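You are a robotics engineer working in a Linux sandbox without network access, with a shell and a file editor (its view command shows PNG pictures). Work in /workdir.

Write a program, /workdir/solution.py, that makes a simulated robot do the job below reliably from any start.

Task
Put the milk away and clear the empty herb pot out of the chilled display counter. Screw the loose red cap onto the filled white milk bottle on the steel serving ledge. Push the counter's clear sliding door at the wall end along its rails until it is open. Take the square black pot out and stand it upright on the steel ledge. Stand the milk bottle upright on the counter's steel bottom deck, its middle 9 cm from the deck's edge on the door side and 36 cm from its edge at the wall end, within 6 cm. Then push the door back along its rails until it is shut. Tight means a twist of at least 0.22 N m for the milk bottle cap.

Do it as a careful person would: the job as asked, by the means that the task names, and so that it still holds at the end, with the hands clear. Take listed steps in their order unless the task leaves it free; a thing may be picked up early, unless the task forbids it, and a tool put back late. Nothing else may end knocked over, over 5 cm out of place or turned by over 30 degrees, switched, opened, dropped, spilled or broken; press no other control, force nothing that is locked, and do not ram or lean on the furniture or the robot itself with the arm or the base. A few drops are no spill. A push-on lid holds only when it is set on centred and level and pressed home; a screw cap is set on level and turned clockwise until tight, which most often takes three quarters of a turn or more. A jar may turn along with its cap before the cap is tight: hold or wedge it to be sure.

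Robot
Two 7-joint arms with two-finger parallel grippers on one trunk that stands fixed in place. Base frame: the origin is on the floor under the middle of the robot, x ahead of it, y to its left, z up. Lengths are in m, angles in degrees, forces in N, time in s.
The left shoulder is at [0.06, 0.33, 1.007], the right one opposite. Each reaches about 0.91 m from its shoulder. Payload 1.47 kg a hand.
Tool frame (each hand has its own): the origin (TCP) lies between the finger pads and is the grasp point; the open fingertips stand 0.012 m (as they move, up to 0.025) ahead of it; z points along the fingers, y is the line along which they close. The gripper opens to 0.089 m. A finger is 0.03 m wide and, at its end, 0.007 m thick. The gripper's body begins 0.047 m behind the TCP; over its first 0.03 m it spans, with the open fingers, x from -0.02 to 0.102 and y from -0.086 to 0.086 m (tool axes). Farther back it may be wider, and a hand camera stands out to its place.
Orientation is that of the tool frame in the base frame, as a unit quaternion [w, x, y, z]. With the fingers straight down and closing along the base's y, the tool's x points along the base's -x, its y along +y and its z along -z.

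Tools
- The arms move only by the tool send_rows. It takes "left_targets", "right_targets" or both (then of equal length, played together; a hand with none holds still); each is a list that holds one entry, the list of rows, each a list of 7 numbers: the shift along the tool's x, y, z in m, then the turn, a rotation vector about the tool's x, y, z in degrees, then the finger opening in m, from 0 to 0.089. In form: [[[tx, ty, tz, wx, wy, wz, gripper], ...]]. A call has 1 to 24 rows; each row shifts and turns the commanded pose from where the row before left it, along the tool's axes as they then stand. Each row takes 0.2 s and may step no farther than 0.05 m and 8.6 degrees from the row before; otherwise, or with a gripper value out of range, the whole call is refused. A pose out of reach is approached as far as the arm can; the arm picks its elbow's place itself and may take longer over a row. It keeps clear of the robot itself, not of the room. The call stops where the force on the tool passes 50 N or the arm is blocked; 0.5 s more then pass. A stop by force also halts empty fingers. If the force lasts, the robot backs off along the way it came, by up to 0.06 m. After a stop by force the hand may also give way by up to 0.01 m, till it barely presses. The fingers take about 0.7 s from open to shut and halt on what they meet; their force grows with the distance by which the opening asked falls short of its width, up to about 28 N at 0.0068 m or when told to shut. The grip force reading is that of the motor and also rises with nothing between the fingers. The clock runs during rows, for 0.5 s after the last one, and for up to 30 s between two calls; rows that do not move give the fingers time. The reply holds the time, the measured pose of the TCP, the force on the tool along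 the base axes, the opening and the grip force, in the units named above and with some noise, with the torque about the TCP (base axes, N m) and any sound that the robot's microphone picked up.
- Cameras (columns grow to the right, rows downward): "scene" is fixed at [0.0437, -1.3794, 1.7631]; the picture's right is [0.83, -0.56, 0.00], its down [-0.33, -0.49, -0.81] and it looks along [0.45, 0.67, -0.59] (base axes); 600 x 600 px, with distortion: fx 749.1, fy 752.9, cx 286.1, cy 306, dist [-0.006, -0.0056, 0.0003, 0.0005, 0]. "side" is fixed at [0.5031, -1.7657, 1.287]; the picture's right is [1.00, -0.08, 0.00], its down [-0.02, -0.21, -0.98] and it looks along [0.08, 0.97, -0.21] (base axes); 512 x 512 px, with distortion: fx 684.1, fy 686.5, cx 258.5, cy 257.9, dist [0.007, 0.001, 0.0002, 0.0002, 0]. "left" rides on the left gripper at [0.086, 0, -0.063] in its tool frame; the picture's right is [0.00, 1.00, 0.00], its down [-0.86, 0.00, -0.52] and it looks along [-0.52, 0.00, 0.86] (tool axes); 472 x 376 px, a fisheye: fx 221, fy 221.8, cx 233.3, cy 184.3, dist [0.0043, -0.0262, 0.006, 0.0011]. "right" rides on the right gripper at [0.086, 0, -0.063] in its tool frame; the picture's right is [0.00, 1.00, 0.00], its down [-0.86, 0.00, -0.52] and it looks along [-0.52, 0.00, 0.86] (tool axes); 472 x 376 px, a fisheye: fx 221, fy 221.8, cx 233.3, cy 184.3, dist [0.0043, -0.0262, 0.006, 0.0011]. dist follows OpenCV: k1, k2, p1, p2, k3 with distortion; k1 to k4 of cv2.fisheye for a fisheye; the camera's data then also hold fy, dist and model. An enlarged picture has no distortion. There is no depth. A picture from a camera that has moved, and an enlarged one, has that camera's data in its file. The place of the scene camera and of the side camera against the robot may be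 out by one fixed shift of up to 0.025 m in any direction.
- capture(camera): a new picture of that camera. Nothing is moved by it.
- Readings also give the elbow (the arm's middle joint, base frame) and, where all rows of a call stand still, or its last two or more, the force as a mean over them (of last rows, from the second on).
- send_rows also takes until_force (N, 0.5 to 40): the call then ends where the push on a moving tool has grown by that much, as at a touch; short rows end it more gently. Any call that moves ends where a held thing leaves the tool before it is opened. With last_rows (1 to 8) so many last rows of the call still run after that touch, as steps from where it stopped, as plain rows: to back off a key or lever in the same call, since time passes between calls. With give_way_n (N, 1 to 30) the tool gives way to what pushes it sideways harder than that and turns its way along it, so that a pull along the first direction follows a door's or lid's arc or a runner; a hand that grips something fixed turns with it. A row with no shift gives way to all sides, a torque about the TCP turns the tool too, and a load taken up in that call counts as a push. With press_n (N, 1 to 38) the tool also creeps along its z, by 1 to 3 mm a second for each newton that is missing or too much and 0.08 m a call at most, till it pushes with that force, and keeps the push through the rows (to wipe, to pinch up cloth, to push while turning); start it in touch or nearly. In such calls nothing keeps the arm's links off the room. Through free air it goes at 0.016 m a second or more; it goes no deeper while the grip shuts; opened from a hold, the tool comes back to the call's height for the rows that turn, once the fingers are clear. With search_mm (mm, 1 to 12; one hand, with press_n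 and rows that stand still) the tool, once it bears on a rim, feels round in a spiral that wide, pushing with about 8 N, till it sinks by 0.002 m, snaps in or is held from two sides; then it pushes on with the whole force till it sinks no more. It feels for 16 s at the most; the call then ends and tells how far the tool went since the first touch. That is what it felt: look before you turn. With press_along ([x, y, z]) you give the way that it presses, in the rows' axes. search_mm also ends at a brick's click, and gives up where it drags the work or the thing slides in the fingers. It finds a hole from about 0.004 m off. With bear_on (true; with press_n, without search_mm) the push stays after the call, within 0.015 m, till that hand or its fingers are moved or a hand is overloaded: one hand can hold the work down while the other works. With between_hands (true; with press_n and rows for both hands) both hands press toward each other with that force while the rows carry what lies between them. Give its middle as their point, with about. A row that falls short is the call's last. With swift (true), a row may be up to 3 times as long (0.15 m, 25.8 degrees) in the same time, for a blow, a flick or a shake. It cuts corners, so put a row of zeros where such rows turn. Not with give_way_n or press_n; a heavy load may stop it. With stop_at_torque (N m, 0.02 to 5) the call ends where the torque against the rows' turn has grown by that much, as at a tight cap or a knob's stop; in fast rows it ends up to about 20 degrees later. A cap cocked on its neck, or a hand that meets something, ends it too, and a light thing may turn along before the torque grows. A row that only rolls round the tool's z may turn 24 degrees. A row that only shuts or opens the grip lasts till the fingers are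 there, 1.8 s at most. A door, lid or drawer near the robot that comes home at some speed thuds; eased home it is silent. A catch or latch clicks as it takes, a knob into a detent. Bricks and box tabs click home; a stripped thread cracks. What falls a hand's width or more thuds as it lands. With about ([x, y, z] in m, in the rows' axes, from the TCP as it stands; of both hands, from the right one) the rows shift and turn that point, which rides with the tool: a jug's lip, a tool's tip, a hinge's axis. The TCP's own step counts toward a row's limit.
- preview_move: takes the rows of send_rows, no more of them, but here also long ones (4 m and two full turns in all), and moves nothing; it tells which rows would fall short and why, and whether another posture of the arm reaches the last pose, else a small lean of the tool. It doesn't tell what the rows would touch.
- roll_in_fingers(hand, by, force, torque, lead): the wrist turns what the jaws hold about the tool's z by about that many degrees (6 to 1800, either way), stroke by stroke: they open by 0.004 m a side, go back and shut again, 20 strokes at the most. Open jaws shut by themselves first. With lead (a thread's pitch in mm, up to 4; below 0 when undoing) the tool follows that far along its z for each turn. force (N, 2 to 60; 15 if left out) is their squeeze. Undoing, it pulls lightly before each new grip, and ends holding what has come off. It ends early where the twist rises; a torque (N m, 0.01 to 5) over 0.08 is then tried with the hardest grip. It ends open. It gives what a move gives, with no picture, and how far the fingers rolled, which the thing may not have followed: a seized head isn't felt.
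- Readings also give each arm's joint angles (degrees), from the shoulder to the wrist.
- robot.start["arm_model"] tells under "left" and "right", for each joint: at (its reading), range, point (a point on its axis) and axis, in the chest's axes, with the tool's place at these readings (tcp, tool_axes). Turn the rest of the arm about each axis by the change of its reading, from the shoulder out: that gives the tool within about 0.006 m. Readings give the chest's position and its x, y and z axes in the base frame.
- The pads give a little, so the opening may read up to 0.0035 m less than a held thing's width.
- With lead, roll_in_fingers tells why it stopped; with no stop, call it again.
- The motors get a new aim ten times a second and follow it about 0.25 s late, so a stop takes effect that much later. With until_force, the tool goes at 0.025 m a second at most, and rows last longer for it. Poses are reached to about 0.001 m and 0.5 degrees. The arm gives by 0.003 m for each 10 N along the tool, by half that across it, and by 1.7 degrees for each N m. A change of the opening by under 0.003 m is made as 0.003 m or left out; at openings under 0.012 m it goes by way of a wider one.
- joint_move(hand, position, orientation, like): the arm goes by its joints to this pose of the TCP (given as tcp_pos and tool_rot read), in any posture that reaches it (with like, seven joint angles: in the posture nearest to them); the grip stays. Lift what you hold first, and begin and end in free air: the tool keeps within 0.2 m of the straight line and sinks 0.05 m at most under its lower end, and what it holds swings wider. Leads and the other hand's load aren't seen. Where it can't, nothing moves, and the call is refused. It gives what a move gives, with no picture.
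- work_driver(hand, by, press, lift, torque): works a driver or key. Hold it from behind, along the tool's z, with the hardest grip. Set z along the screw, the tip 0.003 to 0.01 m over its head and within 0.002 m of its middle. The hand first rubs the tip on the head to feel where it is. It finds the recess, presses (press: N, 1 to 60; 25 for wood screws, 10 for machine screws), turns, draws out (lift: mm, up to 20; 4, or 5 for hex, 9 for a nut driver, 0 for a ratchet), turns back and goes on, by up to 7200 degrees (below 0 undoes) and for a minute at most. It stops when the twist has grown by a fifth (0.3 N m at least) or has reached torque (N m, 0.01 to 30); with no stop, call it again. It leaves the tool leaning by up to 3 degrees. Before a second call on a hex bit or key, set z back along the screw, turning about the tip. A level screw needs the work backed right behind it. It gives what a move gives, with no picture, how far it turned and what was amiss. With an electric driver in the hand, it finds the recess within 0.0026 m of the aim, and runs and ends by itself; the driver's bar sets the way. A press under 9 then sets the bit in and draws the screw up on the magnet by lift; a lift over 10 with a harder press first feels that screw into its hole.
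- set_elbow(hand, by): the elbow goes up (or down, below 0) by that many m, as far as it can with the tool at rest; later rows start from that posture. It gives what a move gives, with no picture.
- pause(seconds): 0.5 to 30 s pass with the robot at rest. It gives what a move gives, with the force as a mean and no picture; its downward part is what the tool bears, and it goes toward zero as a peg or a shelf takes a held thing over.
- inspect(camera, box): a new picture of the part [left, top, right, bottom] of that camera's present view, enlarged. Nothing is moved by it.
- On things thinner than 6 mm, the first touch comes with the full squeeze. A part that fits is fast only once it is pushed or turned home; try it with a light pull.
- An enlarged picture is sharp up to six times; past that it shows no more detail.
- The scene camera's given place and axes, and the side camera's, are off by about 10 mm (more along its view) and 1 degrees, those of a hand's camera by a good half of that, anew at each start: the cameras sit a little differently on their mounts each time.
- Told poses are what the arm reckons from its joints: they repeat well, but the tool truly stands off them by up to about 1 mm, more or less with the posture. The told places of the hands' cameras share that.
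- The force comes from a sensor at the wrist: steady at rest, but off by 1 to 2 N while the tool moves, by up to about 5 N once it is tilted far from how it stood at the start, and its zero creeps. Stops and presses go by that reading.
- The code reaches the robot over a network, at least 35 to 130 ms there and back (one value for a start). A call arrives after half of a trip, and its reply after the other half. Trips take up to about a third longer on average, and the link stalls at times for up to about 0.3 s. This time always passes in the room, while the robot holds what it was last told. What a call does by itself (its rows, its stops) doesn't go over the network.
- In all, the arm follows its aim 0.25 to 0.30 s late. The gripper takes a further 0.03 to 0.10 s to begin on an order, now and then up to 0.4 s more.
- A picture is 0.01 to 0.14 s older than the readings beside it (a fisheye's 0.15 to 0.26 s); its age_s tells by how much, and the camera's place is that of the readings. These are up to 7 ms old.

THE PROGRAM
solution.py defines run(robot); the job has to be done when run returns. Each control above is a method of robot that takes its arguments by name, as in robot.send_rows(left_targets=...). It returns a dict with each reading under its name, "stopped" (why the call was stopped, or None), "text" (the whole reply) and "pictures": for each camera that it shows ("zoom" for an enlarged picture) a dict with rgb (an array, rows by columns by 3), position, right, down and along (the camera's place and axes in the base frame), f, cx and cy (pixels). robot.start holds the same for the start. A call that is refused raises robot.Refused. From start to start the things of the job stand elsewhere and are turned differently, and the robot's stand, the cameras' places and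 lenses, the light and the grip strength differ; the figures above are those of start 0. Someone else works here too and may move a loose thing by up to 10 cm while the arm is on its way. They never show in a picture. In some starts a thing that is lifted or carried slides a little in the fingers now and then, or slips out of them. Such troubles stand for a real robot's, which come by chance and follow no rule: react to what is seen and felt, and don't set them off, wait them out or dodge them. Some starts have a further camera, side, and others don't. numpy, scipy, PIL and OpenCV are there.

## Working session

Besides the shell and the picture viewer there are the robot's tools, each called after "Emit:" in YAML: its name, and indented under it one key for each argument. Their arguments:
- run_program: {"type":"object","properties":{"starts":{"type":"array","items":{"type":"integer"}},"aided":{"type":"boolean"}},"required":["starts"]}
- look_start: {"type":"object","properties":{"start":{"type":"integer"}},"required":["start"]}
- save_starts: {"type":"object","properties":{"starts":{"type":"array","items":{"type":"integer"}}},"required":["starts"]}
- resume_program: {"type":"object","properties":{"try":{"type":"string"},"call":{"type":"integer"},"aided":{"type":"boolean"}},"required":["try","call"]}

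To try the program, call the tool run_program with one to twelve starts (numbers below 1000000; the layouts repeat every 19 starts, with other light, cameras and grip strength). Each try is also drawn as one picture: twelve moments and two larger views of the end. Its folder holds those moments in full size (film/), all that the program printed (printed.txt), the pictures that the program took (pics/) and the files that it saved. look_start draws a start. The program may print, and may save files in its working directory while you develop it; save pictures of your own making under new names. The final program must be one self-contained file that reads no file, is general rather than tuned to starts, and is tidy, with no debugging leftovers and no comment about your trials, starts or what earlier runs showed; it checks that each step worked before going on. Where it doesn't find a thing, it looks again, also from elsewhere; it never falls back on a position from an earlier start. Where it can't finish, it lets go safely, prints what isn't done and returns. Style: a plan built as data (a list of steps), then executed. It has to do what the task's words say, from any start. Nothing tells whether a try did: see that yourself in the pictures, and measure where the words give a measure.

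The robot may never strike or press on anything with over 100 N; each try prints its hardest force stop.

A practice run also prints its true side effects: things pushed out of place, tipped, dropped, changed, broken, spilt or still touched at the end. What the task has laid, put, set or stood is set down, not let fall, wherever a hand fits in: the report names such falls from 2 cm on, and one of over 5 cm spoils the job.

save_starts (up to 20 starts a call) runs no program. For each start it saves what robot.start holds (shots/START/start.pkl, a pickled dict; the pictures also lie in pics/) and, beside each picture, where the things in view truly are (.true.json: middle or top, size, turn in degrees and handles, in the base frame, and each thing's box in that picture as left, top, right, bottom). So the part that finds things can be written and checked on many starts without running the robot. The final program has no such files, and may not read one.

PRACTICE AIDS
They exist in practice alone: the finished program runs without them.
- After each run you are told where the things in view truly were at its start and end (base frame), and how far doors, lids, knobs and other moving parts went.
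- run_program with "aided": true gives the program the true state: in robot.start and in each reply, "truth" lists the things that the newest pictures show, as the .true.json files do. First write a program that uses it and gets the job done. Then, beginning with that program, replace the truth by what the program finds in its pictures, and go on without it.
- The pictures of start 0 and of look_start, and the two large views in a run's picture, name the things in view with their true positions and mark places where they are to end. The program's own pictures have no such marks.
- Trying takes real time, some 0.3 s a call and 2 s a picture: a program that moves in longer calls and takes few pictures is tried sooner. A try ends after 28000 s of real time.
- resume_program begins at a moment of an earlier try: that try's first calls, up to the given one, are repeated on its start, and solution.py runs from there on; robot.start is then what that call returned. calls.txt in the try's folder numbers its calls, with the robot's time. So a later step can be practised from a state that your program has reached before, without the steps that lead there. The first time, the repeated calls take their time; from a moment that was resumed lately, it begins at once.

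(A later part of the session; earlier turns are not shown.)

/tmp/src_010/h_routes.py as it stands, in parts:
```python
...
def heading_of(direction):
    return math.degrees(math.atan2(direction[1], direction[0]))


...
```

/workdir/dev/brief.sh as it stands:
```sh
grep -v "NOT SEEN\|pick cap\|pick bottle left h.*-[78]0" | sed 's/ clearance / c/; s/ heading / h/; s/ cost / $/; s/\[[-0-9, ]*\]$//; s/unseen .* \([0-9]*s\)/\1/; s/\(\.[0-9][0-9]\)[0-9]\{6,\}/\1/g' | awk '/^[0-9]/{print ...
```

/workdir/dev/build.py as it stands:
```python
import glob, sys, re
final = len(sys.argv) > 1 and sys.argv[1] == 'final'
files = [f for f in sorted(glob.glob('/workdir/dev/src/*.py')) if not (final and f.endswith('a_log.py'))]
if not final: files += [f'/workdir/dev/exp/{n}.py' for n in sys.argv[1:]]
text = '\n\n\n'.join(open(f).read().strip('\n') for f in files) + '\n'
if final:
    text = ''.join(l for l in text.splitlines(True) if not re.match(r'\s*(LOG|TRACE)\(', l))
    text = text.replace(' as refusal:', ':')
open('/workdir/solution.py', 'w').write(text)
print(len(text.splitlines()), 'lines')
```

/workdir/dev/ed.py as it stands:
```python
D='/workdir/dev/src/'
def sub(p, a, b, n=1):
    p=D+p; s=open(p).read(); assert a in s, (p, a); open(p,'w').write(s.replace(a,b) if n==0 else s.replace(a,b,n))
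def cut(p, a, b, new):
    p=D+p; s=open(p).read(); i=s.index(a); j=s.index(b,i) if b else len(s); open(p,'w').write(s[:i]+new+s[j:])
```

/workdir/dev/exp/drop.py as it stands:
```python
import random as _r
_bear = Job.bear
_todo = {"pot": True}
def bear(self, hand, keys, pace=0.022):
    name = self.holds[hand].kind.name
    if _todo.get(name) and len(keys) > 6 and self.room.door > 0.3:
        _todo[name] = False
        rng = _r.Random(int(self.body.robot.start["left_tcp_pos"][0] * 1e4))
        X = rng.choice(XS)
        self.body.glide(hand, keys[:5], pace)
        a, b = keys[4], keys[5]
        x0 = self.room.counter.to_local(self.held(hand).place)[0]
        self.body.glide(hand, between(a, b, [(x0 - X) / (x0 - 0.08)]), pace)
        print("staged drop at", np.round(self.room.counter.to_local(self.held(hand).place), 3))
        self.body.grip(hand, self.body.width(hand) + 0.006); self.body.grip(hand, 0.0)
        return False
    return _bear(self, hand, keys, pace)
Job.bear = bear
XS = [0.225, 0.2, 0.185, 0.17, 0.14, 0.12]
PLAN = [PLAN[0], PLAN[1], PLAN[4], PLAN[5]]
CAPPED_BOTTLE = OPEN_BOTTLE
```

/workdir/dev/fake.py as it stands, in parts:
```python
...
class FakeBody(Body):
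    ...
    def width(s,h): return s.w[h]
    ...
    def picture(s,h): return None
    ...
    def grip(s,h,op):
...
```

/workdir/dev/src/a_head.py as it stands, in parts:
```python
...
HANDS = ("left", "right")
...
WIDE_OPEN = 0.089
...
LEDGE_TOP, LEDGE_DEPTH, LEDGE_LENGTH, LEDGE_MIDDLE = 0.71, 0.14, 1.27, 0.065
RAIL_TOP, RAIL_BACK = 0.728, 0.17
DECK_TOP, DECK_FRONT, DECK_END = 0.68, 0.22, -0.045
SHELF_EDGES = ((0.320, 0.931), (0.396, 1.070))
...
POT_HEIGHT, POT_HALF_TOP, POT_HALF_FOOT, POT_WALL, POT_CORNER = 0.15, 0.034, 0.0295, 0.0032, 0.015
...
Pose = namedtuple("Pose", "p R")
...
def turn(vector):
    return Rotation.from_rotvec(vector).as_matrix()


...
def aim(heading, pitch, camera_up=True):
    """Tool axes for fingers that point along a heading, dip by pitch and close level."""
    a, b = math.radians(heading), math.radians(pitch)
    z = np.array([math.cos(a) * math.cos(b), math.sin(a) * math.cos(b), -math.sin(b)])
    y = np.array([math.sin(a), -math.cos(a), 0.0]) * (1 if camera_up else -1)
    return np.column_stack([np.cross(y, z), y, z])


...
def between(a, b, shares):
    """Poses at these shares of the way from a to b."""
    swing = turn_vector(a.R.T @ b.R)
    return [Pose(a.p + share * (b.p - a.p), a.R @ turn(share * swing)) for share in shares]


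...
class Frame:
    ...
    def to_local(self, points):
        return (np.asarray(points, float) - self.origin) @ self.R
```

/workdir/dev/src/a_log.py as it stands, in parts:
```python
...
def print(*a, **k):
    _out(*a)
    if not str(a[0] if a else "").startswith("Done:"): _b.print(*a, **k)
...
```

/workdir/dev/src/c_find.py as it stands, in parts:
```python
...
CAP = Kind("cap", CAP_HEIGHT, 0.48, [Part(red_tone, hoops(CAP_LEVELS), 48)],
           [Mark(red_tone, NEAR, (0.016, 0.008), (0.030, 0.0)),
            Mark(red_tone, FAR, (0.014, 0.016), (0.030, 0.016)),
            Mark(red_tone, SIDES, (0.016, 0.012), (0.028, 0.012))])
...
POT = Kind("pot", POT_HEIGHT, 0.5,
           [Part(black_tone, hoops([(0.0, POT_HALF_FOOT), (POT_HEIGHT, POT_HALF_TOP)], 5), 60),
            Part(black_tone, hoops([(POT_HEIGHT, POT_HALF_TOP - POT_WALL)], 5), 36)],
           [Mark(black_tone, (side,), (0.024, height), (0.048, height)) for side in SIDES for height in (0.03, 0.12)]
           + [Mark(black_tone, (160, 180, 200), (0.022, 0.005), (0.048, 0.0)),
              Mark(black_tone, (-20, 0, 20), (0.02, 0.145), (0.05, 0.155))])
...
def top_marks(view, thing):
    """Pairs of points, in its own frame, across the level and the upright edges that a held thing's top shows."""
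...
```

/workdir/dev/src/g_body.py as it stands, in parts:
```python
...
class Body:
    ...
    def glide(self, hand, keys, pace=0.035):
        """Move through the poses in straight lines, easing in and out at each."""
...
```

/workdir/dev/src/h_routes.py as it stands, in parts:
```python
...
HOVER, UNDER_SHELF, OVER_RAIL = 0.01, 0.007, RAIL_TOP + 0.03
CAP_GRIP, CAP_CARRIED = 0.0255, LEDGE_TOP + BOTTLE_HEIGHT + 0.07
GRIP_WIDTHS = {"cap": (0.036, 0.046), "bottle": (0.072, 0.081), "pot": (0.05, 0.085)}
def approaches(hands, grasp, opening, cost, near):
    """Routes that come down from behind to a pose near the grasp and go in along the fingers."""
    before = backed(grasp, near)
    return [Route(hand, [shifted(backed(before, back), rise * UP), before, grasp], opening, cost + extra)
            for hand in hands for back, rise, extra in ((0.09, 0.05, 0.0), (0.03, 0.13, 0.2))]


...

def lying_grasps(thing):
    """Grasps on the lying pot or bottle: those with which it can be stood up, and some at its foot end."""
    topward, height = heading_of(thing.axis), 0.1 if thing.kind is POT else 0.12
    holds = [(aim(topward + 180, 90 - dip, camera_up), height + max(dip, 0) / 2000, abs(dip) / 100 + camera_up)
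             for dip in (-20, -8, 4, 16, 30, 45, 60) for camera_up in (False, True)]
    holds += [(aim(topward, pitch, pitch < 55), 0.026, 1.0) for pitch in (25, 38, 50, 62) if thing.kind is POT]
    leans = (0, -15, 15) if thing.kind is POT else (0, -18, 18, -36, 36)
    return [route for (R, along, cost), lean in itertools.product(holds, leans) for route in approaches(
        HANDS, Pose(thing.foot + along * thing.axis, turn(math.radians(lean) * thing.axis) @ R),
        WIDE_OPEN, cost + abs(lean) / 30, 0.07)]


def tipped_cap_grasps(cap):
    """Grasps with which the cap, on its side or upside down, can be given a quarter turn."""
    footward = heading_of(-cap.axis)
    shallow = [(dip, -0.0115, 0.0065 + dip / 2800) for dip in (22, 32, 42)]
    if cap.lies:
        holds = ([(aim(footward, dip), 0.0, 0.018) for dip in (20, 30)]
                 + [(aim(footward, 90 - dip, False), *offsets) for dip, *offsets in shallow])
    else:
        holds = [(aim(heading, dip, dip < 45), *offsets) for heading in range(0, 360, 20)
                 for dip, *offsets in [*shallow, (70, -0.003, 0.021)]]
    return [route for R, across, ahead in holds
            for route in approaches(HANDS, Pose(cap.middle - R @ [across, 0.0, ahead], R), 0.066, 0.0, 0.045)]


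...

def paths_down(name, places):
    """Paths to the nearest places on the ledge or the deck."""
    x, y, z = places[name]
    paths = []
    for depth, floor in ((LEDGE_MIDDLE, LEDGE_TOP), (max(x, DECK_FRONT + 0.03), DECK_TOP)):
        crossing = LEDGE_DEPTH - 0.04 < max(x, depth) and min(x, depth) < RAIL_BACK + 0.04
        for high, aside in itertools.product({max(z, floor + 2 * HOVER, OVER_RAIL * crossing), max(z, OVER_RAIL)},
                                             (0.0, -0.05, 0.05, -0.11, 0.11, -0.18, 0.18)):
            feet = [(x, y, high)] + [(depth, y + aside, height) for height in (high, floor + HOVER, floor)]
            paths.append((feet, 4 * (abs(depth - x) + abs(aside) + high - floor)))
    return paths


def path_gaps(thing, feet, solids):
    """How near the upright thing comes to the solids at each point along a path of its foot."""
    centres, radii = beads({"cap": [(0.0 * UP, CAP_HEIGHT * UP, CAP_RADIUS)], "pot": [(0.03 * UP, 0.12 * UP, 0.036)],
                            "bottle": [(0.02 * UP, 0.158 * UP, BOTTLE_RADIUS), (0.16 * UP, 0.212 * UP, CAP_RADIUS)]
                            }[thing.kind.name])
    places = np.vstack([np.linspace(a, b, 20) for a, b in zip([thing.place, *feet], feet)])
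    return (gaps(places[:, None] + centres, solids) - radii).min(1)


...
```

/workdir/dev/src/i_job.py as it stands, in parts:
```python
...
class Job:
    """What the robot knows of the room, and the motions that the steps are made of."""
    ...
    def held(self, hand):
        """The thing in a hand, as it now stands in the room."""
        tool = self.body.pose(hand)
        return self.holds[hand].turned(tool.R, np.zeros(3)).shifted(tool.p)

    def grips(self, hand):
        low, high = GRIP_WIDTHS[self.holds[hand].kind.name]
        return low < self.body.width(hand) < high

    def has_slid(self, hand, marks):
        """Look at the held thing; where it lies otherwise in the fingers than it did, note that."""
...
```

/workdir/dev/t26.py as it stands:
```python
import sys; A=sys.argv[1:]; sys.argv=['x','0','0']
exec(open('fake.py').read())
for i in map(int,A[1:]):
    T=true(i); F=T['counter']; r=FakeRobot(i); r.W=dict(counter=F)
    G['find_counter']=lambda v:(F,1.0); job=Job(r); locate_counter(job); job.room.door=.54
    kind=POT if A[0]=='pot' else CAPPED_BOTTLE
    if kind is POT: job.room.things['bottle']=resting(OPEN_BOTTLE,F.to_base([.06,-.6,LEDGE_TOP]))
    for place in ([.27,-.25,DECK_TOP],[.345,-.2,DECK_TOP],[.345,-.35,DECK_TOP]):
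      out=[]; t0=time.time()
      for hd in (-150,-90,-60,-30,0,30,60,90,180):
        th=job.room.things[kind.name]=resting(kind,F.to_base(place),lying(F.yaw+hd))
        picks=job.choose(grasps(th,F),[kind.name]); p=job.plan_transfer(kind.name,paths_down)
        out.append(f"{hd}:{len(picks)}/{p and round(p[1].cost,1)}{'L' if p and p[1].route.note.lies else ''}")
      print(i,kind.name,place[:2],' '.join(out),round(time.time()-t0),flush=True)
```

```bash
cd /workdir/dev; cat > /tmp/e.py <<'E'
import sys; sys.path.insert(0,'/workdir/dev')
from ed import *
cut('h_routes.py','def lying_grasps','def tipped_cap','''def lying_grasps(thing):
    """Grasps on the lying pot or bottle from above, to stand it up, and on the pot's ends, to draw it out."""
    topward, height = heading_of(thing.axis), 0.1 if thing.kind is POT else 0.12
    holds = [(turn(math.radians(lean) * thing.axis) @ aim(topward + 180, 90 - dip, camera_up),
              height + max(dip, 0) / 2000, abs(dip) / 100 + abs(lean) / 30 + camera_up)
             for dip in (-20, -8, 4, 16, 30, 45, 60) for camera_up in (False, True)
             for lean in ((0, -15, 15) if thing.kind is POT else (0, -18, 18, -36, 36))]
    if thing.kind is POT:
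        holds += [(aim(topward + end + askew, pitch), along, 1 + abs(askew) / 30)
                  for end, along in ((0, 0.026), (180, POT_HEIGHT - 0.026))
                  for askew in (0, -18, 18) for pitch in (25, 38, 50)]
    return [route for R, along, cost in holds
            for route in approaches(HANDS, Pose(thing.foot + along * thing.axis, R), WIDE_OPEN, cost, 0.07)]


''')
sub('h_routes.py','''            feet = [(x, y, high)] + [(depth, y + aside, height) for height in (high, floor + HOVER, floor)]
''','''            start = [(x, y, high)]
            if x > OPEN_SKY > depth:
                start = [(x, y, max(z, DECK_TOP + HOVER)), (OPEN_SKY, y, max(z, DECK_TOP + 0.03)), (OPEN_SKY, y, high)]
            feet = start + [(depth, y + aside, height) for height in (high, floor + HOVER, floor)]
''')
sub('h_routes.py','''CAP_GRIP, CAP_CARRIED''','''OPEN_SKY = SHELF_EDGES[0][0] - 0.045
CAP_GRIP, CAP_CARRIED''')
E
python /tmp/e.py; export OMP_NUM_THREADS=1; python t26.py pot 0 > /tmp/o0 & python t26.py pot 1 > /tmp/o1; wait; cat /tmp/o0 /tmp/o1
```

```text
0 pot [0.27, -0.25] -150:31/2.2 -90:0/None -60:6/5.9L -30:8/6.7L 0:14/5.7L 30:9/6.6L 60:8/5.9L 90:0/None 180:55/2.0 36
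0 pot [0.345, -0.2] -150:27/5.4L -90:0/None -60:0/None -30:8/5.4L 0:6/5.6L 30:14/5.4L 60:0/None 90:0/None 180:12/5.6L 24
0 pot [0.345, -0.35] -150:19/5.6L -90:0/None -60:3/5.9L -30:15/5.3L 0:10/5.6L 30:10/5.6L 60:0/None 90:0/None 180:22/5.6L 27
1 pot [0.27, -0.25] -150:16/2.3 -90:0/None -60:4/7.0L -30:5/6.5L 0:8/5.7L 30:7/6.6L 60:6/7.4L 90:0/None 180:32/2.1 32
1 pot [0.345, -0.2] -150:16/5.8L -90:0/None -60:0/None -30:8/5.5L 0:6/5.6L 30:8/5.8L 60:0/None 90:0/None 180:12/5.6L 22
1 pot [0.345, -0.35] -150:6/8.7L -90:0/None -60:1/7.2L -30:10/5.6L 0:4/6.4L 30:4/8.7L 60:0/None 90:0/None 180:8/6.4L 23
```

```bash
cd /workdir; sed -i 's/^XS = .*/XS = [0.225, 0.2, 0.185, 0.17, 0.15]/' dev/exp/drop.py; python dev/build.py drop
```

```text
1988 lines
```

Emit:
run_program:
  starts: [0,1,2,3,5,15]
  aided: true

```text
start 0: the program ran to its end; ended at 183 s after 112 calls; force stops 0; side effects: none; picture: runs/019_start0/film.png
truly, at the start (base frame, m): milk bottle middle [0.558, -0.043, 0.825], turned -79.0 degrees; wall end sliding door middle [0.774, 0.001, 0.964], slid to 0.0 (shut 0.0, open 0.54); square herb pot middle [0.849, 0.043, 0.755], turned -123.0 degrees; steel serving ledge top [0.555, -0.312, 0.71], turned 0.0 degrees; display counter deck top [0.93, -0.312, 0.68], turned 0.0 degrees; milk bottle cap middle [0.55, -0.25, 0.718], turned 0.0 degrees
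truly, at the end (base frame, m): milk bottle middle [0.558, -0.043, 0.825], turned -79.0 degrees; wall end sliding door middle [0.774, -0.538, 0.964], slid to 0.5395 (shut 0.0, open 0.54); square herb pot middle [0.56, 0.056, 0.785], turned -155.0 degrees; steel serving ledge top [0.555, -0.312, 0.71], turned 0.0 degrees; display counter deck top [0.93, -0.312, 0.68], turned 0.0 degrees
truly, parts that move: wall end sliding door slides from 0 (shut) to 540 (open) mm: 0 at the start, 0 to 539.5 on the way, 539.5 at the end; swing stopper turns from 0 (shut) to 125 (open) degrees: 116.4 at the start, 116.4 to 116.4 on the way, 116.4 at the end; swing stopper turns from 0 (shut) to 125 (open) degrees: 116.4 at the start, 116.4 to 116.4 on the way, 116.4 at the end; swing stopper turns from 0 (shut) to 125 (open) degrees: 115.4 at the start, 115.4 to 115.4 on the way, 115.4 at the end; swing stopper turns from 0 (shut) to 125 (open) degrees: 120.4 at the start, 120.4 to 120.4 on the way, 120.4 at the end; aisle end sliding door slides from 0 (shut) to 540 (open) mm: 0 at the start, 0 to 0 on the way, 0 at the end
staged drop at [ 0.149 -0.251  0.757]

start 1: the program ran to its end; ended at 274 s after 179 calls; force stops 0; side effects: none; picture: runs/019_start1/film.png
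truly, at the start (base frame, m): milk bottle middle [0.628, -0.067, 0.825], turned -71.0 degrees; wall end sliding door middle [0.824, 0.051, 0.964], slid to 0.0 (shut 0.0, open 0.54); square herb pot middle [0.871, 0.176, 0.755], turned 11.0 degrees; steel serving ledge top [0.605, -0.263, 0.71], turned 0.0 degrees; display counter deck top [0.98, -0.263, 0.68], turned 0.0 degrees
truly, at the end (base frame, m): milk bottle middle [0.628, -0.067, 0.825], turned -71.0 degrees; wall end sliding door middle [0.824, -0.488, 0.964], slid to 0.5395 (shut 0.0, open 0.54); square herb pot middle [0.605, 0.071, 0.785], turned 44.0 degrees; steel serving ledge top [0.605, -0.263, 0.71], turned 0.0 degrees; display counter deck top [0.98, -0.263, 0.68], turned 0.0 degrees; milk bottle cap middle [0.6, -0.2, 0.718], turned 0.0 degrees
truly, parts that move: wall end sliding door slides from 0 (shut) to 540 (open) mm: 0 at the start, 0 to 539.5 on the way, 539.5 at the end; aisle end sliding door slides from 0 (shut) to 540 (open) mm: 0 at the start, 0 to 0 on the way, 0 at the end; swing stopper turns from 0 (shut) to 125 (open) degrees: 116.4 at the start, 116.4 to 116.4 on the way, 116.4 at the end; swing stopper turns from 0 (shut) to 125 (open) degrees: 115.4 at the start, 115.4 to 115.4 on the way, 115.4 at the end
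staged drop at [ 0.17  -0.18   0.759]

start 2: the program ran to its end; ended at 327 s after 226 calls; force stops 0; side effects: none; picture: runs/019_start2/film.png
truly, at the start (base frame, m): milk bottle middle [0.533, -0.072, 0.825], turned -45.0 degrees; wall end sliding door middle [0.774, 0.001, 0.964], slid to 0.0 (shut 0.0, open 0.54); square herb pot middle [0.761, -0.06, 0.755], turned -164.0 degrees; steel serving ledge top [0.555, -0.312, 0.71], turned 0.0 degrees; display counter deck top [0.93, -0.312, 0.68], turned 0.0 degrees; milk bottle cap middle [0.55, -0.25, 0.718], turned 0.0 degrees
truly, at the end (base frame, m): milk bottle middle [0.533, -0.072, 0.825], turned -45.0 degrees; wall end sliding door middle [0.774, -0.538, 0.964], slid to 0.5395 (shut 0.0, open 0.54); square herb pot middle [0.552, 0.29, 0.785], turned -107.0 degrees; steel serving ledge top [0.555, -0.312, 0.71], turned 0.0 degrees; display counter deck top [0.93, -0.312, 0.68], turned 0.0 degrees; milk bottle cap middle [0.55, -0.25, 0.718], turned 0.0 degrees
truly, parts that move: wall end sliding door slides from 0 (shut) to 540 (open) mm: 0 at the start, 0 to 539.5 on the way, 539.5 at the end; swing stopper turns from 0 (shut) to 125 (open) degrees: 116.4 at the start, 116.4 to 116.4 on the way, 116.4 at the end; swing stopper turns from 0 (shut) to 125 (open) degrees: 115.4 at the start, 115.4 to 115.4 on the way, 115.4 at the end; swing stopper turns from 0 (shut) to 125 (open) degrees: 120.4 at the start, 120.4 to 120.4 on the way, 120.4 at the end; aisle end sliding door slides from 0 (shut) to 540 (open) mm: 0 at the start, 0 to 0 on the way, 0 at the end; swing stopper turns from 0 (shut) to 125 (open) degrees: 116.4 at the start, 116.4 to 116.4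 on the way, 116.4 at the end
staged drop at [ 0.225 -0.25   0.758]

start 3: the program ran to its end; ended at 272 s after 177 calls; force stops 0; side effects: none; picture: runs/019_start3/film.png
truly, at the start (base frame, m): milk bottle middle [0.542, -0.038, 0.825], turned -1.0 degrees; wall end sliding door middle [0.774, 0.001, 0.964], slid to 0.0 (shut 0.0, open 0.54); square herb pot middle [0.805, -0.03, 0.755], turned -137.0 degrees; steel serving ledge top [0.555, -0.312, 0.71], turned 0.0 degrees; display counter deck top [0.93, -0.312, 0.68], turned 0.0 degrees
truly, at the end (base frame, m): milk bottle middle [0.542, -0.038, 0.825], turned -1.0 degrees; wall end sliding door middle [0.774, -0.538, 0.964], slid to 0.5395 (shut 0.0, open 0.54); square herb pot middle [0.553, 0.118, 0.785], turned 135.0 degrees; steel serving ledge top [0.555, -0.312, 0.71], turned 0.0 degrees; display counter deck top [0.93, -0.312, 0.68], turned 0.0 degrees
truly, parts that move: wall end sliding door slides from 0 (shut) to 540 (open) mm: 0 at the start, 0 to 539.5 on the way, 539.5 at the end; swing stopper turns from 0 (shut) to 125 (open) degrees: 116.4 at the start, 116.4 to 116.4 on the way, 116.4 at the end; swing stopper turns from 0 (shut) to 125 (open) degrees: 115.4 at the start, 115.4 to 115.4 on the way, 115.4 at the end; swing stopper turns from 0 (shut) to 125 (open) degrees: 120.4 at the start, 120.4 to 120.4 on the way, 120.4 at the end; aisle end sliding door slides from 0 (shut) to 540 (open) mm: 0 at the start, 0 to 0 on the way, 0 at the end; swing stopper turns from 0 (shut) to 125 (open) degrees: 116.4 at the start, 116.4 to 116.4 on the way, 116.4 at the end
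staged drop at [ 0.149 -0.25   0.758]

start 5: the program ran to its end; ended at 262 s after 182 calls; force stops 0; side effects: none; picture: runs/019_start5/film.png
truly, at the start (base frame, m): milk bottle middle [0.583, -0.031, 0.825], turned -6.0 degrees; wall end sliding door middle [0.774, 0.051, 0.964], slid to 0.0 (shut 0.0, open 0.54); square herb pot middle [0.841, 0.127, 0.755], turned 178.0 degrees; steel serving ledge top [0.555, -0.263, 0.71], turned 0.0 degrees; display counter deck top [0.93, -0.263, 0.68], turned 0.0 degrees
truly, at the end (base frame, m): milk bottle middle [0.583, -0.031, 0.825], turned -6.0 degrees; wall end sliding door middle [0.774, -0.488, 0.964], slid to 0.5395 (shut 0.0, open 0.54); square herb pot middle [0.556, 0.283, 0.785], turned -108.0 degrees; steel serving ledge top [0.555, -0.263, 0.71], turned 0.0 degrees; display counter deck top [0.93, -0.263, 0.68], turned 0.0 degrees; milk bottle cap middle [0.55, -0.2, 0.718], turned 0.0 degrees
truly, parts that move: wall end sliding door slides from 0 (shut) to 540 (open) mm: 0 at the start, 0 to 539.5 on the way, 539.5 at the end; aisle end sliding door slides from 0 (shut) to 540 (open) mm: 0 at the start, 0 to 0 on the way, 0 at the end; swing stopper turns from 0 (shut) to 125 (open) degrees: 116.4 at the start, 116.4 to 116.4 on the way, 116.4 at the end; swing stopper turns from 0 (shut) to 125 (open) degrees: 115.4 at the start, 115.4 to 115.4 on the way, 115.4 at the end; swing stopper turns from 0 (shut) to 125 (open) degrees: 116.4 at the start, 116.4 to 116.4 on the way, 116.4 at the end
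staged drop at [ 0.2   -0.18   0.758]

start 15: the program ran to its end; ended at 239 s after 156 calls; force stops 0; side effects: none; picture: runs/019_start15/film.png
truly, at the start (base frame, m): milk bottle middle [0.564, -0.089, 0.825], turned 92.0 degrees; wall end sliding door middle [0.774, 0.051, 0.964], slid to 0.0 (shut 0.0, open 0.54); square herb pot middle [0.857, 0.077, 0.755], turned 97.0 degrees; steel serving ledge top [0.555, -0.263, 0.71], turned 0.0 degrees; display counter deck top [0.93, -0.263, 0.68], turned 0.0 degrees
truly, at the end (base frame, m): milk bottle middle [0.564, -0.089, 0.825], turned 92.0 degrees; wall end sliding door middle [0.774, -0.488, 0.964], slid to 0.5395 (shut 0.0, open 0.54); square herb pot middle [0.556, 0.213, 0.785], turned 156.0 degrees; steel serving ledge top [0.555, -0.263, 0.71], turned 0.0 degrees; display counter deck top [0.93, -0.263, 0.68], turned 0.0 degrees; milk bottle cap middle [0.55, -0.2, 0.718], turned 0.0 degrees
truly, parts that move: wall end sliding door slides from 0 (shut) to 540 (open) mm: 0 at the start, 0 to 539.5 on the way, 539.5 at the end; aisle end sliding door slides from 0 (shut) to 540 (open) mm: 0 at the start, 0 to 0 on the way, 0 at the end; swing stopper turns from 0 (shut) to 125 (open) degrees: 116.4 at the start, 116.4 to 116.4 on the way, 116.4 at the end; swing stopper turns from 0 (shut) to 125 (open) degrees: 120.4 at the start, 120.4 to 120.4 on the way, 120.4 at the end
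staged drop at [ 0.2   -0.251  0.759]
```

```bash
cd /workdir; for s in 0 1 2 3 5 15; do echo == $s; grep -A400 "staged drop" runs/019_start$s/log.txt | grep "# pick\|# carry\|SLID\|Trouble\|thud\|make room" | cut -c1-100; done
```

```text
== 0
   # carry pot to [ 0.065 -0.25   0.71 ] clearance 0.035 cost 0.91 [28, 37, -48, 134, 102, 112, -158
== 1
   # pick pot left heading 7 dip 50 clearance 0.018 cost 2.15 [21, 68, -8, 67, -46, 13, 69]
   # carry pot to [ 0.065 -0.25   0.71 ] clearance 0.035 cost 4.28 [-85, 68, 91, 126, -42, 47, -47]
   # pick pot left heading -71 dip 82 clearance 0.043 cost 0.3 [-24, 58, 54, 99, -53, 48, -20]
   # carry pot to [ 0.065 -0.301  0.71 ] clearance 0.031 cost 0.83 [-37, 60, 40, 140, -55, -76, -28]
== 2
     171.8 l send_ n3  p[0.7132 0.0739 0.8774] F[-0.2 0.1 -0.8] T[-0.13 -0.04 0.04] w0.0745 q[30 45 
   # pick pot left heading 26 dip 50 clearance 0.046 cost 1.15 [41, 71, -31, 69, -14, 23, 73]
   # carry pot to [ 0.065 -0.083  0.71 ] clearance 0.032 cost 4.57 [88, 33, -55, 104, -12, 70, 113]
   # pick pot left heading -109 dip 74 clearance 0.038 cost 0.33 [46, 45, -50, 111, 59, 60, 34]
   # carry pot to [ 0.065 -0.036  0.71 ] clearance 0.03 cost 0.65 [106, 80, -80, 106, 6, 72, 97]
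== 3
   # pick pot left heading -6 dip 50 clearance 0.037 cost 1.3 [31, 66, -16, 79, -3, -1, 27]
   # carry pot to [ 0.065 -0.202  0.71 ] clearance 0.035 cost 4.47 [-96, 63, 94, 138, -38, 42, -49]
   # pick pot left heading -71 dip 82 clearance 0.024 cost 0.75 [-24, 48, 50, 111, -48, 39, -18]
   # carry pot to [ 0.065 -0.202  0.71 ] clearance 0.02 cost 1.52 [-50, 61, 40, 152, -61, -77, -37]
== 5
   # pick pot left heading 16 dip 50 clearance 0.033 cost 1.2 [17, 59, -12, 82, -65, 10, 92]
   # pick pot left heading 16 dip 50 clearance 0.019 cost 1.87 [18, 56, -13, 86, -71, 8, 99]
   # carry pot to [ 0.065 -0.145  0.71 ] clearance 0.035 cost 4.11 [46, 23, -3, 101, -35, 78, 129]
   # pick pot left heading -108 dip 86 clearance 0.039 cost 0.18 [19, 29, -12, 119, 17, 35, 67]
   # carry pot to [ 0.065 -0.094  0.71 ] clearance 0.035 cost 0.28 [72, 51, -27, 95, -47, 95, 139]
== 15
   # pick pot left heading 15 dip 50 clearance 0.017 cost 2.23 [28, 54, -15, 90, -70, 12, 104]
   # pick pot left heading 15 dip 50 clearance 0.017 cost 2.1 [26, 57, -14, 85, -64, 12, 97]
   # carry pot to [ 0.065 -0.163  0.71 ] clearance 0.033 cost 4.3 [52, 25, -8, 97, -33, 79, 129]
   # pick pot left heading -108 dip 86 clearance 0.041 cost 0.18 [23, 30, -14, 118, 19, 35, 67]
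   # carry pot to [ 0.065 -0.163  0.71 ] clearance 0.035 cost 0.12 [79, 56, -30, 88, -44, 96, 135]
```

```bash
cd /workdir/dev; cat > /tmp/e.py <<'E'
import sys; sys.path.insert(0,'/workdir/dev')
from ed import *
cut('h_routes.py','def paths_down','def path_gaps','''def paths_down(name, places):
    """Paths to the nearest places on the ledge or the deck."""
    x, y, z = places[name]
    paths = []
    for depth, floor in ((LEDGE_MIDDLE, LEDGE_TOP), (max(x, DECK_FRONT + 0.03), DECK_TOP)):
        crossing = LEDGE_DEPTH - 0.04 < max(x, depth) and min(x, depth) < RAIL_BACK + 0.04
        for high, place in itertools.product(
                {max(z, floor + 2 * HOVER, OVER_RAIL * crossing), max(z, OVER_RAIL)},
                {min(y + aside, -0.1) for aside in (0.0, -0.05, 0.05, -0.11, 0.11, -0.18, 0.18)}):
            feet = [(x, y, high)]
            if x > BEFORE_SHELF > depth:
                feet = [(x, y, max(z, DECK_TOP + HOVER)), (BEFORE_SHELF, y, max(z, DECK_TOP + 0.03)),
                        (BEFORE_SHELF, y, high)]
            feet += [(depth, place, height) for height in (high, floor + HOVER, floor)]
            paths.append((feet, 4 * (abs(depth - x) + abs(place - y) + high - floor)))
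    return paths


''')
sub('h_routes.py','OPEN_SKY = ','BEFORE_SHELF = ')
E
python /tmp/e.py; cat > exp/dropb.py <<'E'
import random as _r
_bear = Job.bear
_todo = {"bottle": True}
def bear(self, hand, keys, pace=0.022):
    name = self.holds[hand].kind.name
    if _todo.get(name) and len(keys) > 6 and self.room.door > 0.3:
        _todo[name] = False
        rng = _r.Random(int(self.body.robot.start["left_tcp_pos"][0] * 1e4))
        X = rng.choice(XS)
        self.body.glide(hand, keys[:4], pace)
        a, b = keys[3], keys[4]
        self.body.glide(hand, between(a, b, [(X - 0.08) / 0.15]), pace)
        print("staged drop at", np.round(self.room.counter.to_local(self.held(hand).place), 3))
        self.body.grip(hand, self.body.width(hand) + 0.006); self.body.grip(hand, 0.0)
        if self.grips(hand) and self.has_slid(hand, self.marks_): pass
        return False
    return _bear(self, hand, keys, pace)
_tm = top_marks
def bear2(self, hand, keys, pace=0.022):
    if self.holds[hand].kind is not CAP: self.marks_ = top_marks(self.body.picture(hand), self.held(hand))
    return bear(self, hand, keys, pace)
Job.bear = bear2
XS = [0.23, 0.2, 0.185, 0.12, 0.09]
PLAN = PLAN[:7]
E
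cd ..; python dev/build.py dropb
```

```text
1993 lines
```

Emit:
run_program:
  starts: [0,1,2,15]
  aided: true

```text
start 0: the program ran to its end; ended at 358 s after 222 calls; force stops 0; side effects: none; picture: runs/020_start0/film.png
truly, at the start (base frame, m): milk bottle middle [0.558, -0.043, 0.825], turned -79.0 degrees; wall end sliding door middle [0.774, 0.001, 0.964], slid to 0.0 (shut 0.0, open 0.54); square herb pot middle [0.849, 0.043, 0.755], turned -123.0 degrees; steel serving ledge top [0.555, -0.312, 0.71], turned 0.0 degrees; display counter deck top [0.93, -0.312, 0.68], turned 0.0 degrees; milk bottle cap middle [0.55, -0.25, 0.718], turned 0.0 degrees
truly, at the end (base frame, m): milk bottle middle [0.803, -0.085, 0.795], turned -75.0 degrees; wall end sliding door middle [0.774, -0.538, 0.964], slid to 0.5395 (shut 0.0, open 0.54); square herb pot middle [0.554, 0.214, 0.785], turned -124.0 degrees; steel serving ledge top [0.555, -0.312, 0.71], turned 0.0 degrees; display counter deck top [0.93, -0.312, 0.68], turned 0.0 degrees; milk bottle cap middle [0.803, -0.085, 0.905], turned 94.0 degrees; small flatbread sandwich middle [0.953, 0.023, 0.954]; steel sandwich tray middle [1.025, 0.122, 0.947], turned 3.0 degrees; sauce pot lid middle [1.02, 0.21, 0.784], turned 0.0 degrees; large flatbread sandwich middle [1.083, 0.001, 0.963]; empty steel tray middle [1.025, -0.115, 1.088], turned -3.0 degrees; folded flatbread middle [1.089, 0.075, 0.966], turned 4.0 degrees; steel sauce pot middle [1.02, 0.21, 0.732], turned 0.0 degrees; folded flatbread middle [1.086, 0.124, 0.97], turned 6.0 degrees
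truly, parts that move: wall end sliding door slides from 0 (shut) to 540 (open) mm: 0 at the start, 0 to 539.5 on the way, 539.5 at the end; aisle end sliding door slides from 0 (shut) to 540 (open) mm: 0 at the start, 0 to 0 on the way, 0 at the end; swing stopper turns from 0 (shut) to 125 (open) degrees: 116.4 at the start, 116.4 to 116.4 on the way, 116.4 at the end; swing stopper turns from 0 (shut) to 125 (open) degrees: 116.4 at the start, 116.4 to 116.4 on the way, 116.4 at the end; swing stopper turns from 0 (shut) to 125 (open) degrees: 115.4 at the start, 115.4 to 115.4 on the way, 115.4 at the end; swing stopper turns from 0 (shut) to 125 (open) degrees: 120.4 at the start, 120.4 to 120.4 on the way, 120.4 at the end
staged drop at [ 0.091 -0.405  0.758]

start 1: the program ran to its end; ended at 337 s after 225 calls; force stops 0; side effects: none; picture: runs/020_start1/film.png
truly, at the start (base frame, m): milk bottle middle [0.628, -0.067, 0.825], turned -71.0 degrees; wall end sliding door middle [0.824, 0.051, 0.964], slid to 0.0 (shut 0.0, open 0.54); square herb pot middle [0.871, 0.176, 0.755], turned 11.0 degrees; steel serving ledge top [0.605, -0.263, 0.71], turned 0.0 degrees; display counter deck top [0.98, -0.263, 0.68], turned 0.0 degrees
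truly, at the end (base frame, m): milk bottle middle [0.852, -0.033, 0.795], turned -78.0 degrees; wall end sliding door middle [0.824, -0.488, 0.964], slid to 0.5395 (shut 0.0, open 0.54); square herb pot middle [0.61, 0.197, 0.785], turned 32.0 degrees; steel serving ledge top [0.605, -0.263, 0.71], turned 0.0 degrees; display counter deck top [0.98, -0.263, 0.68], turned 0.0 degrees; milk bottle cap middle [0.852, -0.033, 0.905], turned 84.0 degrees; small flatbread sandwich middle [1.003, 0.073, 0.954]; steel sandwich tray middle [1.075, 0.172, 0.947], turned 3.0 degrees; empty steel tray middle [1.075, -0.065, 1.088], turned -3.0 degrees; wide steel pan middle [1.078, -0.215, 0.946], turned 0.0 degrees; thin flatbread sandwich middle [1.047, -0.286, 0.957]; large flatbread sandwich middle [1.133, 0.051, 0.963]
truly, parts that move: wall end sliding door slides from 0 (shut) to 540 (open) mm: 0 at the start, 0 to 539.5 on the way, 539.5 at the end; aisle end sliding door slides from 0 (shut) to 540 (open) mm: 0 at the start, 0 to 0 on the way, 0 at the end; swing stopper turns from 0 (shut) to 125 (open) degrees: 116.4 at the start, 116.4 to 116.4 on the way, 116.4 at the end; swing stopper turns from 0 (shut) to 125 (open) degrees: 116.4 at the start, 116.4 to 116.4 on the way, 116.4 at the end; swing stopper turns from 0 (shut) to 125 (open) degrees: 115.4 at the start, 115.4 to 115.4 on the way, 115.4 at the end
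staged drop at [ 0.121 -0.406  0.759]

start 2: the program ran to its end; ended at 360 s after 226 calls; force stops 0; side effects: none; picture: runs/020_start2/film.png
truly, at the start (base frame, m): milk bottle middle [0.533, -0.072, 0.825], turned -45.0 degrees; wall end sliding door middle [0.774, 0.001, 0.964], slid to 0.0 (shut 0.0, open 0.54); square herb pot middle [0.761, -0.06, 0.755], turned -164.0 degrees; steel serving ledge top [0.555, -0.312, 0.71], turned 0.0 degrees; display counter deck top [0.93, -0.312, 0.68], turned 0.0 degrees; milk bottle cap middle [0.55, -0.25, 0.718], turned 0.0 degrees
truly, at the end (base frame, m): milk bottle middle [0.802, -0.083, 0.795], turned -45.0 degrees; wall end sliding door middle [0.774, -0.538, 0.964], slid to 0.5395 (shut 0.0, open 0.54); square herb pot middle [0.554, 0.211, 0.785], turned -150.0 degrees; steel serving ledge top [0.555, -0.312, 0.71], turned 0.0 degrees; display counter deck top [0.93, -0.312, 0.68], turned 0.0 degrees; milk bottle cap middle [0.802, -0.083, 0.905], turned 90.0 degrees; small flatbread sandwich middle [0.953, 0.023, 0.954]; steel sandwich tray middle [1.025, 0.122, 0.947], turned 3.0 degrees; sauce pot lid middle [1.02, 0.21, 0.784], turned 0.0 degrees; large flatbread sandwich middle [1.083, 0.001, 0.963]; empty steel tray middle [1.025, -0.115, 1.088], turned -3.0 degrees; folded flatbread middle [1.089, 0.075, 0.966], turned 4.0 degrees; steel sauce pot middle [1.02, 0.21, 0.732], turned 0.0 degrees; folded flatbread middle [1.086, 0.124, 0.97], turned 6.0 degrees
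truly, parts that move: wall end sliding door slides from 0 (shut) to 540 (open) mm: 0 at the start, 0 to 539.5 on the way, 539.5 at the end; aisle end sliding door slides from 0 (shut) to 540 (open) mm: 0 at the start, 0 to 0 on the way, 0 at the end; swing stopper turns from 0 (shut) to 125 (open) degrees: 116.4 at the start, 116.4 to 116.4 on the way, 116.4 at the end; swing stopper turns from 0 (shut) to 125 (open) degrees: 115.4 at the start, 115.4 to 115.4 on the way, 115.4 at the end; swing stopper turns from 0 (shut) to 125 (open) degrees: 120.4 at the start, 120.4 to 120.4 on the way, 120.4 at the end; swing stopper turns from 0 (shut) to 125 (open) degrees: 116.4 at the start, 116.4 to 116.4 on the way, 116.4 at the end
staged drop at [ 0.231 -0.405  0.757]

start 15: the program ran to its end; ended at 299 s after 211 calls; force stops 0; side effects: milk tipped; milk was dropped, not set down; picture: runs/020_start15/film.png
truly, at the start (base frame, m): milk bottle middle [0.564, -0.089, 0.825], turned 92.0 degrees; wall end sliding door middle [0.774, 0.051, 0.964], slid to 0.0 (shut 0.0, open 0.54); square herb pot middle [0.857, 0.077, 0.755], turned 97.0 degrees; steel serving ledge top [0.555, -0.263, 0.71], turned 0.0 degrees; display counter deck top [0.93, -0.263, 0.68], turned 0.0 degrees
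truly, at the end (base frame, m): milk bottle middle [0.852, -0.169, 0.719], turned -100.0 degrees; wall end sliding door middle [0.774, -0.488, 0.964], slid to 0.5395 (shut 0.0, open 0.54); square herb pot middle [0.554, 0.265, 0.785], turned 129.0 degrees; steel serving ledge top [0.555, -0.263, 0.71], turned 0.0 degrees; display counter deck top [0.93, -0.263, 0.68], turned 0.0 degrees
truly, parts that move: wall end sliding door slides from 0 (shut) to 540 (open) mm: 0 at the start, 0 to 539.5 on the way, 539.5 at the end; aisle end sliding door slides from 0 (shut) to 540 (open) mm: 0 at the start, 0 to 0 on the way, 0 at the end; swing stopper turns from 0 (shut) to 125 (open) degrees: 116.4 at the start, 116.4 to 116.4 on the way, 116.4 at the end; swing stopper turns from 0 (shut) to 125 (open) degrees: 120.4 at the start, 120.4 to 120.4 on the way, 120.4 at the end
staged drop at [ 0.201 -0.44   0.757]
Trouble: there is no way to get at the bottle.
Trouble: there is no way to get at the bottle.
Trouble: there is no way to get at the bottle.
Trouble: there is no way to get at the bottle.
Trouble: there is no way to get at the bottle.
Not done: stand the milk on the deck
```

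```bash
cd /workdir; python dev/build.py; cd dev; export OMP_NUM_THREADS=1; (python fake.py 0 10 | sh brief.sh > /tmp/o0 &  python fake.py 10 19 | sh brief.sh > /tmp/o1; wait); cat /tmp/o0 /tmp/o1 | grep -v '^$' | cut -c1-20,85-200
```

```text
1967 lines
0 ok cap[ 0.06 -0.57end bottle[ 0.31 -0.4 ] pot[ 0.07 -0.11] hops 58 short 0 16s
1 ok cap[ 0.06 -0.57nd bottle[ 0.31 -0.41] pot[ 0.07 -0.11] hops 68 short 9 12s
2 ok cap[ 0.06 -0.57nd bottle[ 0.31 -0.4 ] pot[ 0.07 -0.11] hops 63 short 0 10s
3 ok cap[ 0.06 -0.57nd bottle[ 0.31 -0.4 ] pot[ 0.07 -0.11] hops 66 short 0 12s
4 ok cap[ 0.06 -0.57d bottle[ 0.31 -0.4 ] pot[ 0.06 -0.11] hops 54 short 0 27s
5 ok cap[ 0.06 -0.57nd bottle[ 0.31 -0.4 ] pot[ 0.07 -0.11] hops 47 short 0 14s
6 ok cap[ 0.06 -0.57end bottle[ 0.31 -0.4 ] pot[ 0.06 -0.11] hops 49 short 0 26s
7 ok cap[ 0.06 -0.57end bottle[ 0.31 -0.41] pot[ 0.07 -0.11] hops 68 short 0 16s
8 ok cap[ 0.06 -0.57nd bottle[ 0.31 -0.4 ] pot[ 0.07 -0.11] hops 59 short 0 13s
9 ok cap[ 0.06 -0.57nd bottle[ 0.31 -0.41] pot[ 0.07 -0.11] hops 54 short 0 22s
10 ok cap[ 0.06 -0.5end bottle[ 0.31 -0.41] pot[ 0.06 -0.18] hops 39 short 18 18s
11 ok cap[ 0.06 -0.5 end bottle[ 0.31 -0.4 ] pot[ 0.06 -0.11] hops 53 short 1 18s
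12 ok cap[ 0.06 -0.5 end bottle[ 0.31 -0.41] pot[ 0.06 -0.11] hops 48 short 0 13s
13 ok cap[ 0.06 -0.5end bottle[ 0.31 -0.41] pot[ 0.06 -0.72] hops 81 short 0 33s
14 ok cap[ 0.06 -0.5 end bottle[ 0.31 -0.41] pot[ 0.06 -0.11] hops 47 short 0 11s
15 ok cap[ 0.06 -0.5nd bottle[ 0.31 -0.41] pot[ 0.06 -0.18] hops 44 short 13 16s
16 ok cap[ 0.06 -0.5 end bottle[ 0.31 -0.4 ] pot[ 0.07 -0.11] hops 65 short 3 21s
17 ok cap[ 0.06 -0.5end bottle[ 0.31 -0.4 ] pot[ 0.07 -0.11] hops 61 short 0 12s
18 ok cap[ 0.06 -0.5end bottle[ 0.31 -0.4 ] pot[ 0.07 -0.11] hops 62 short 0 10s
```

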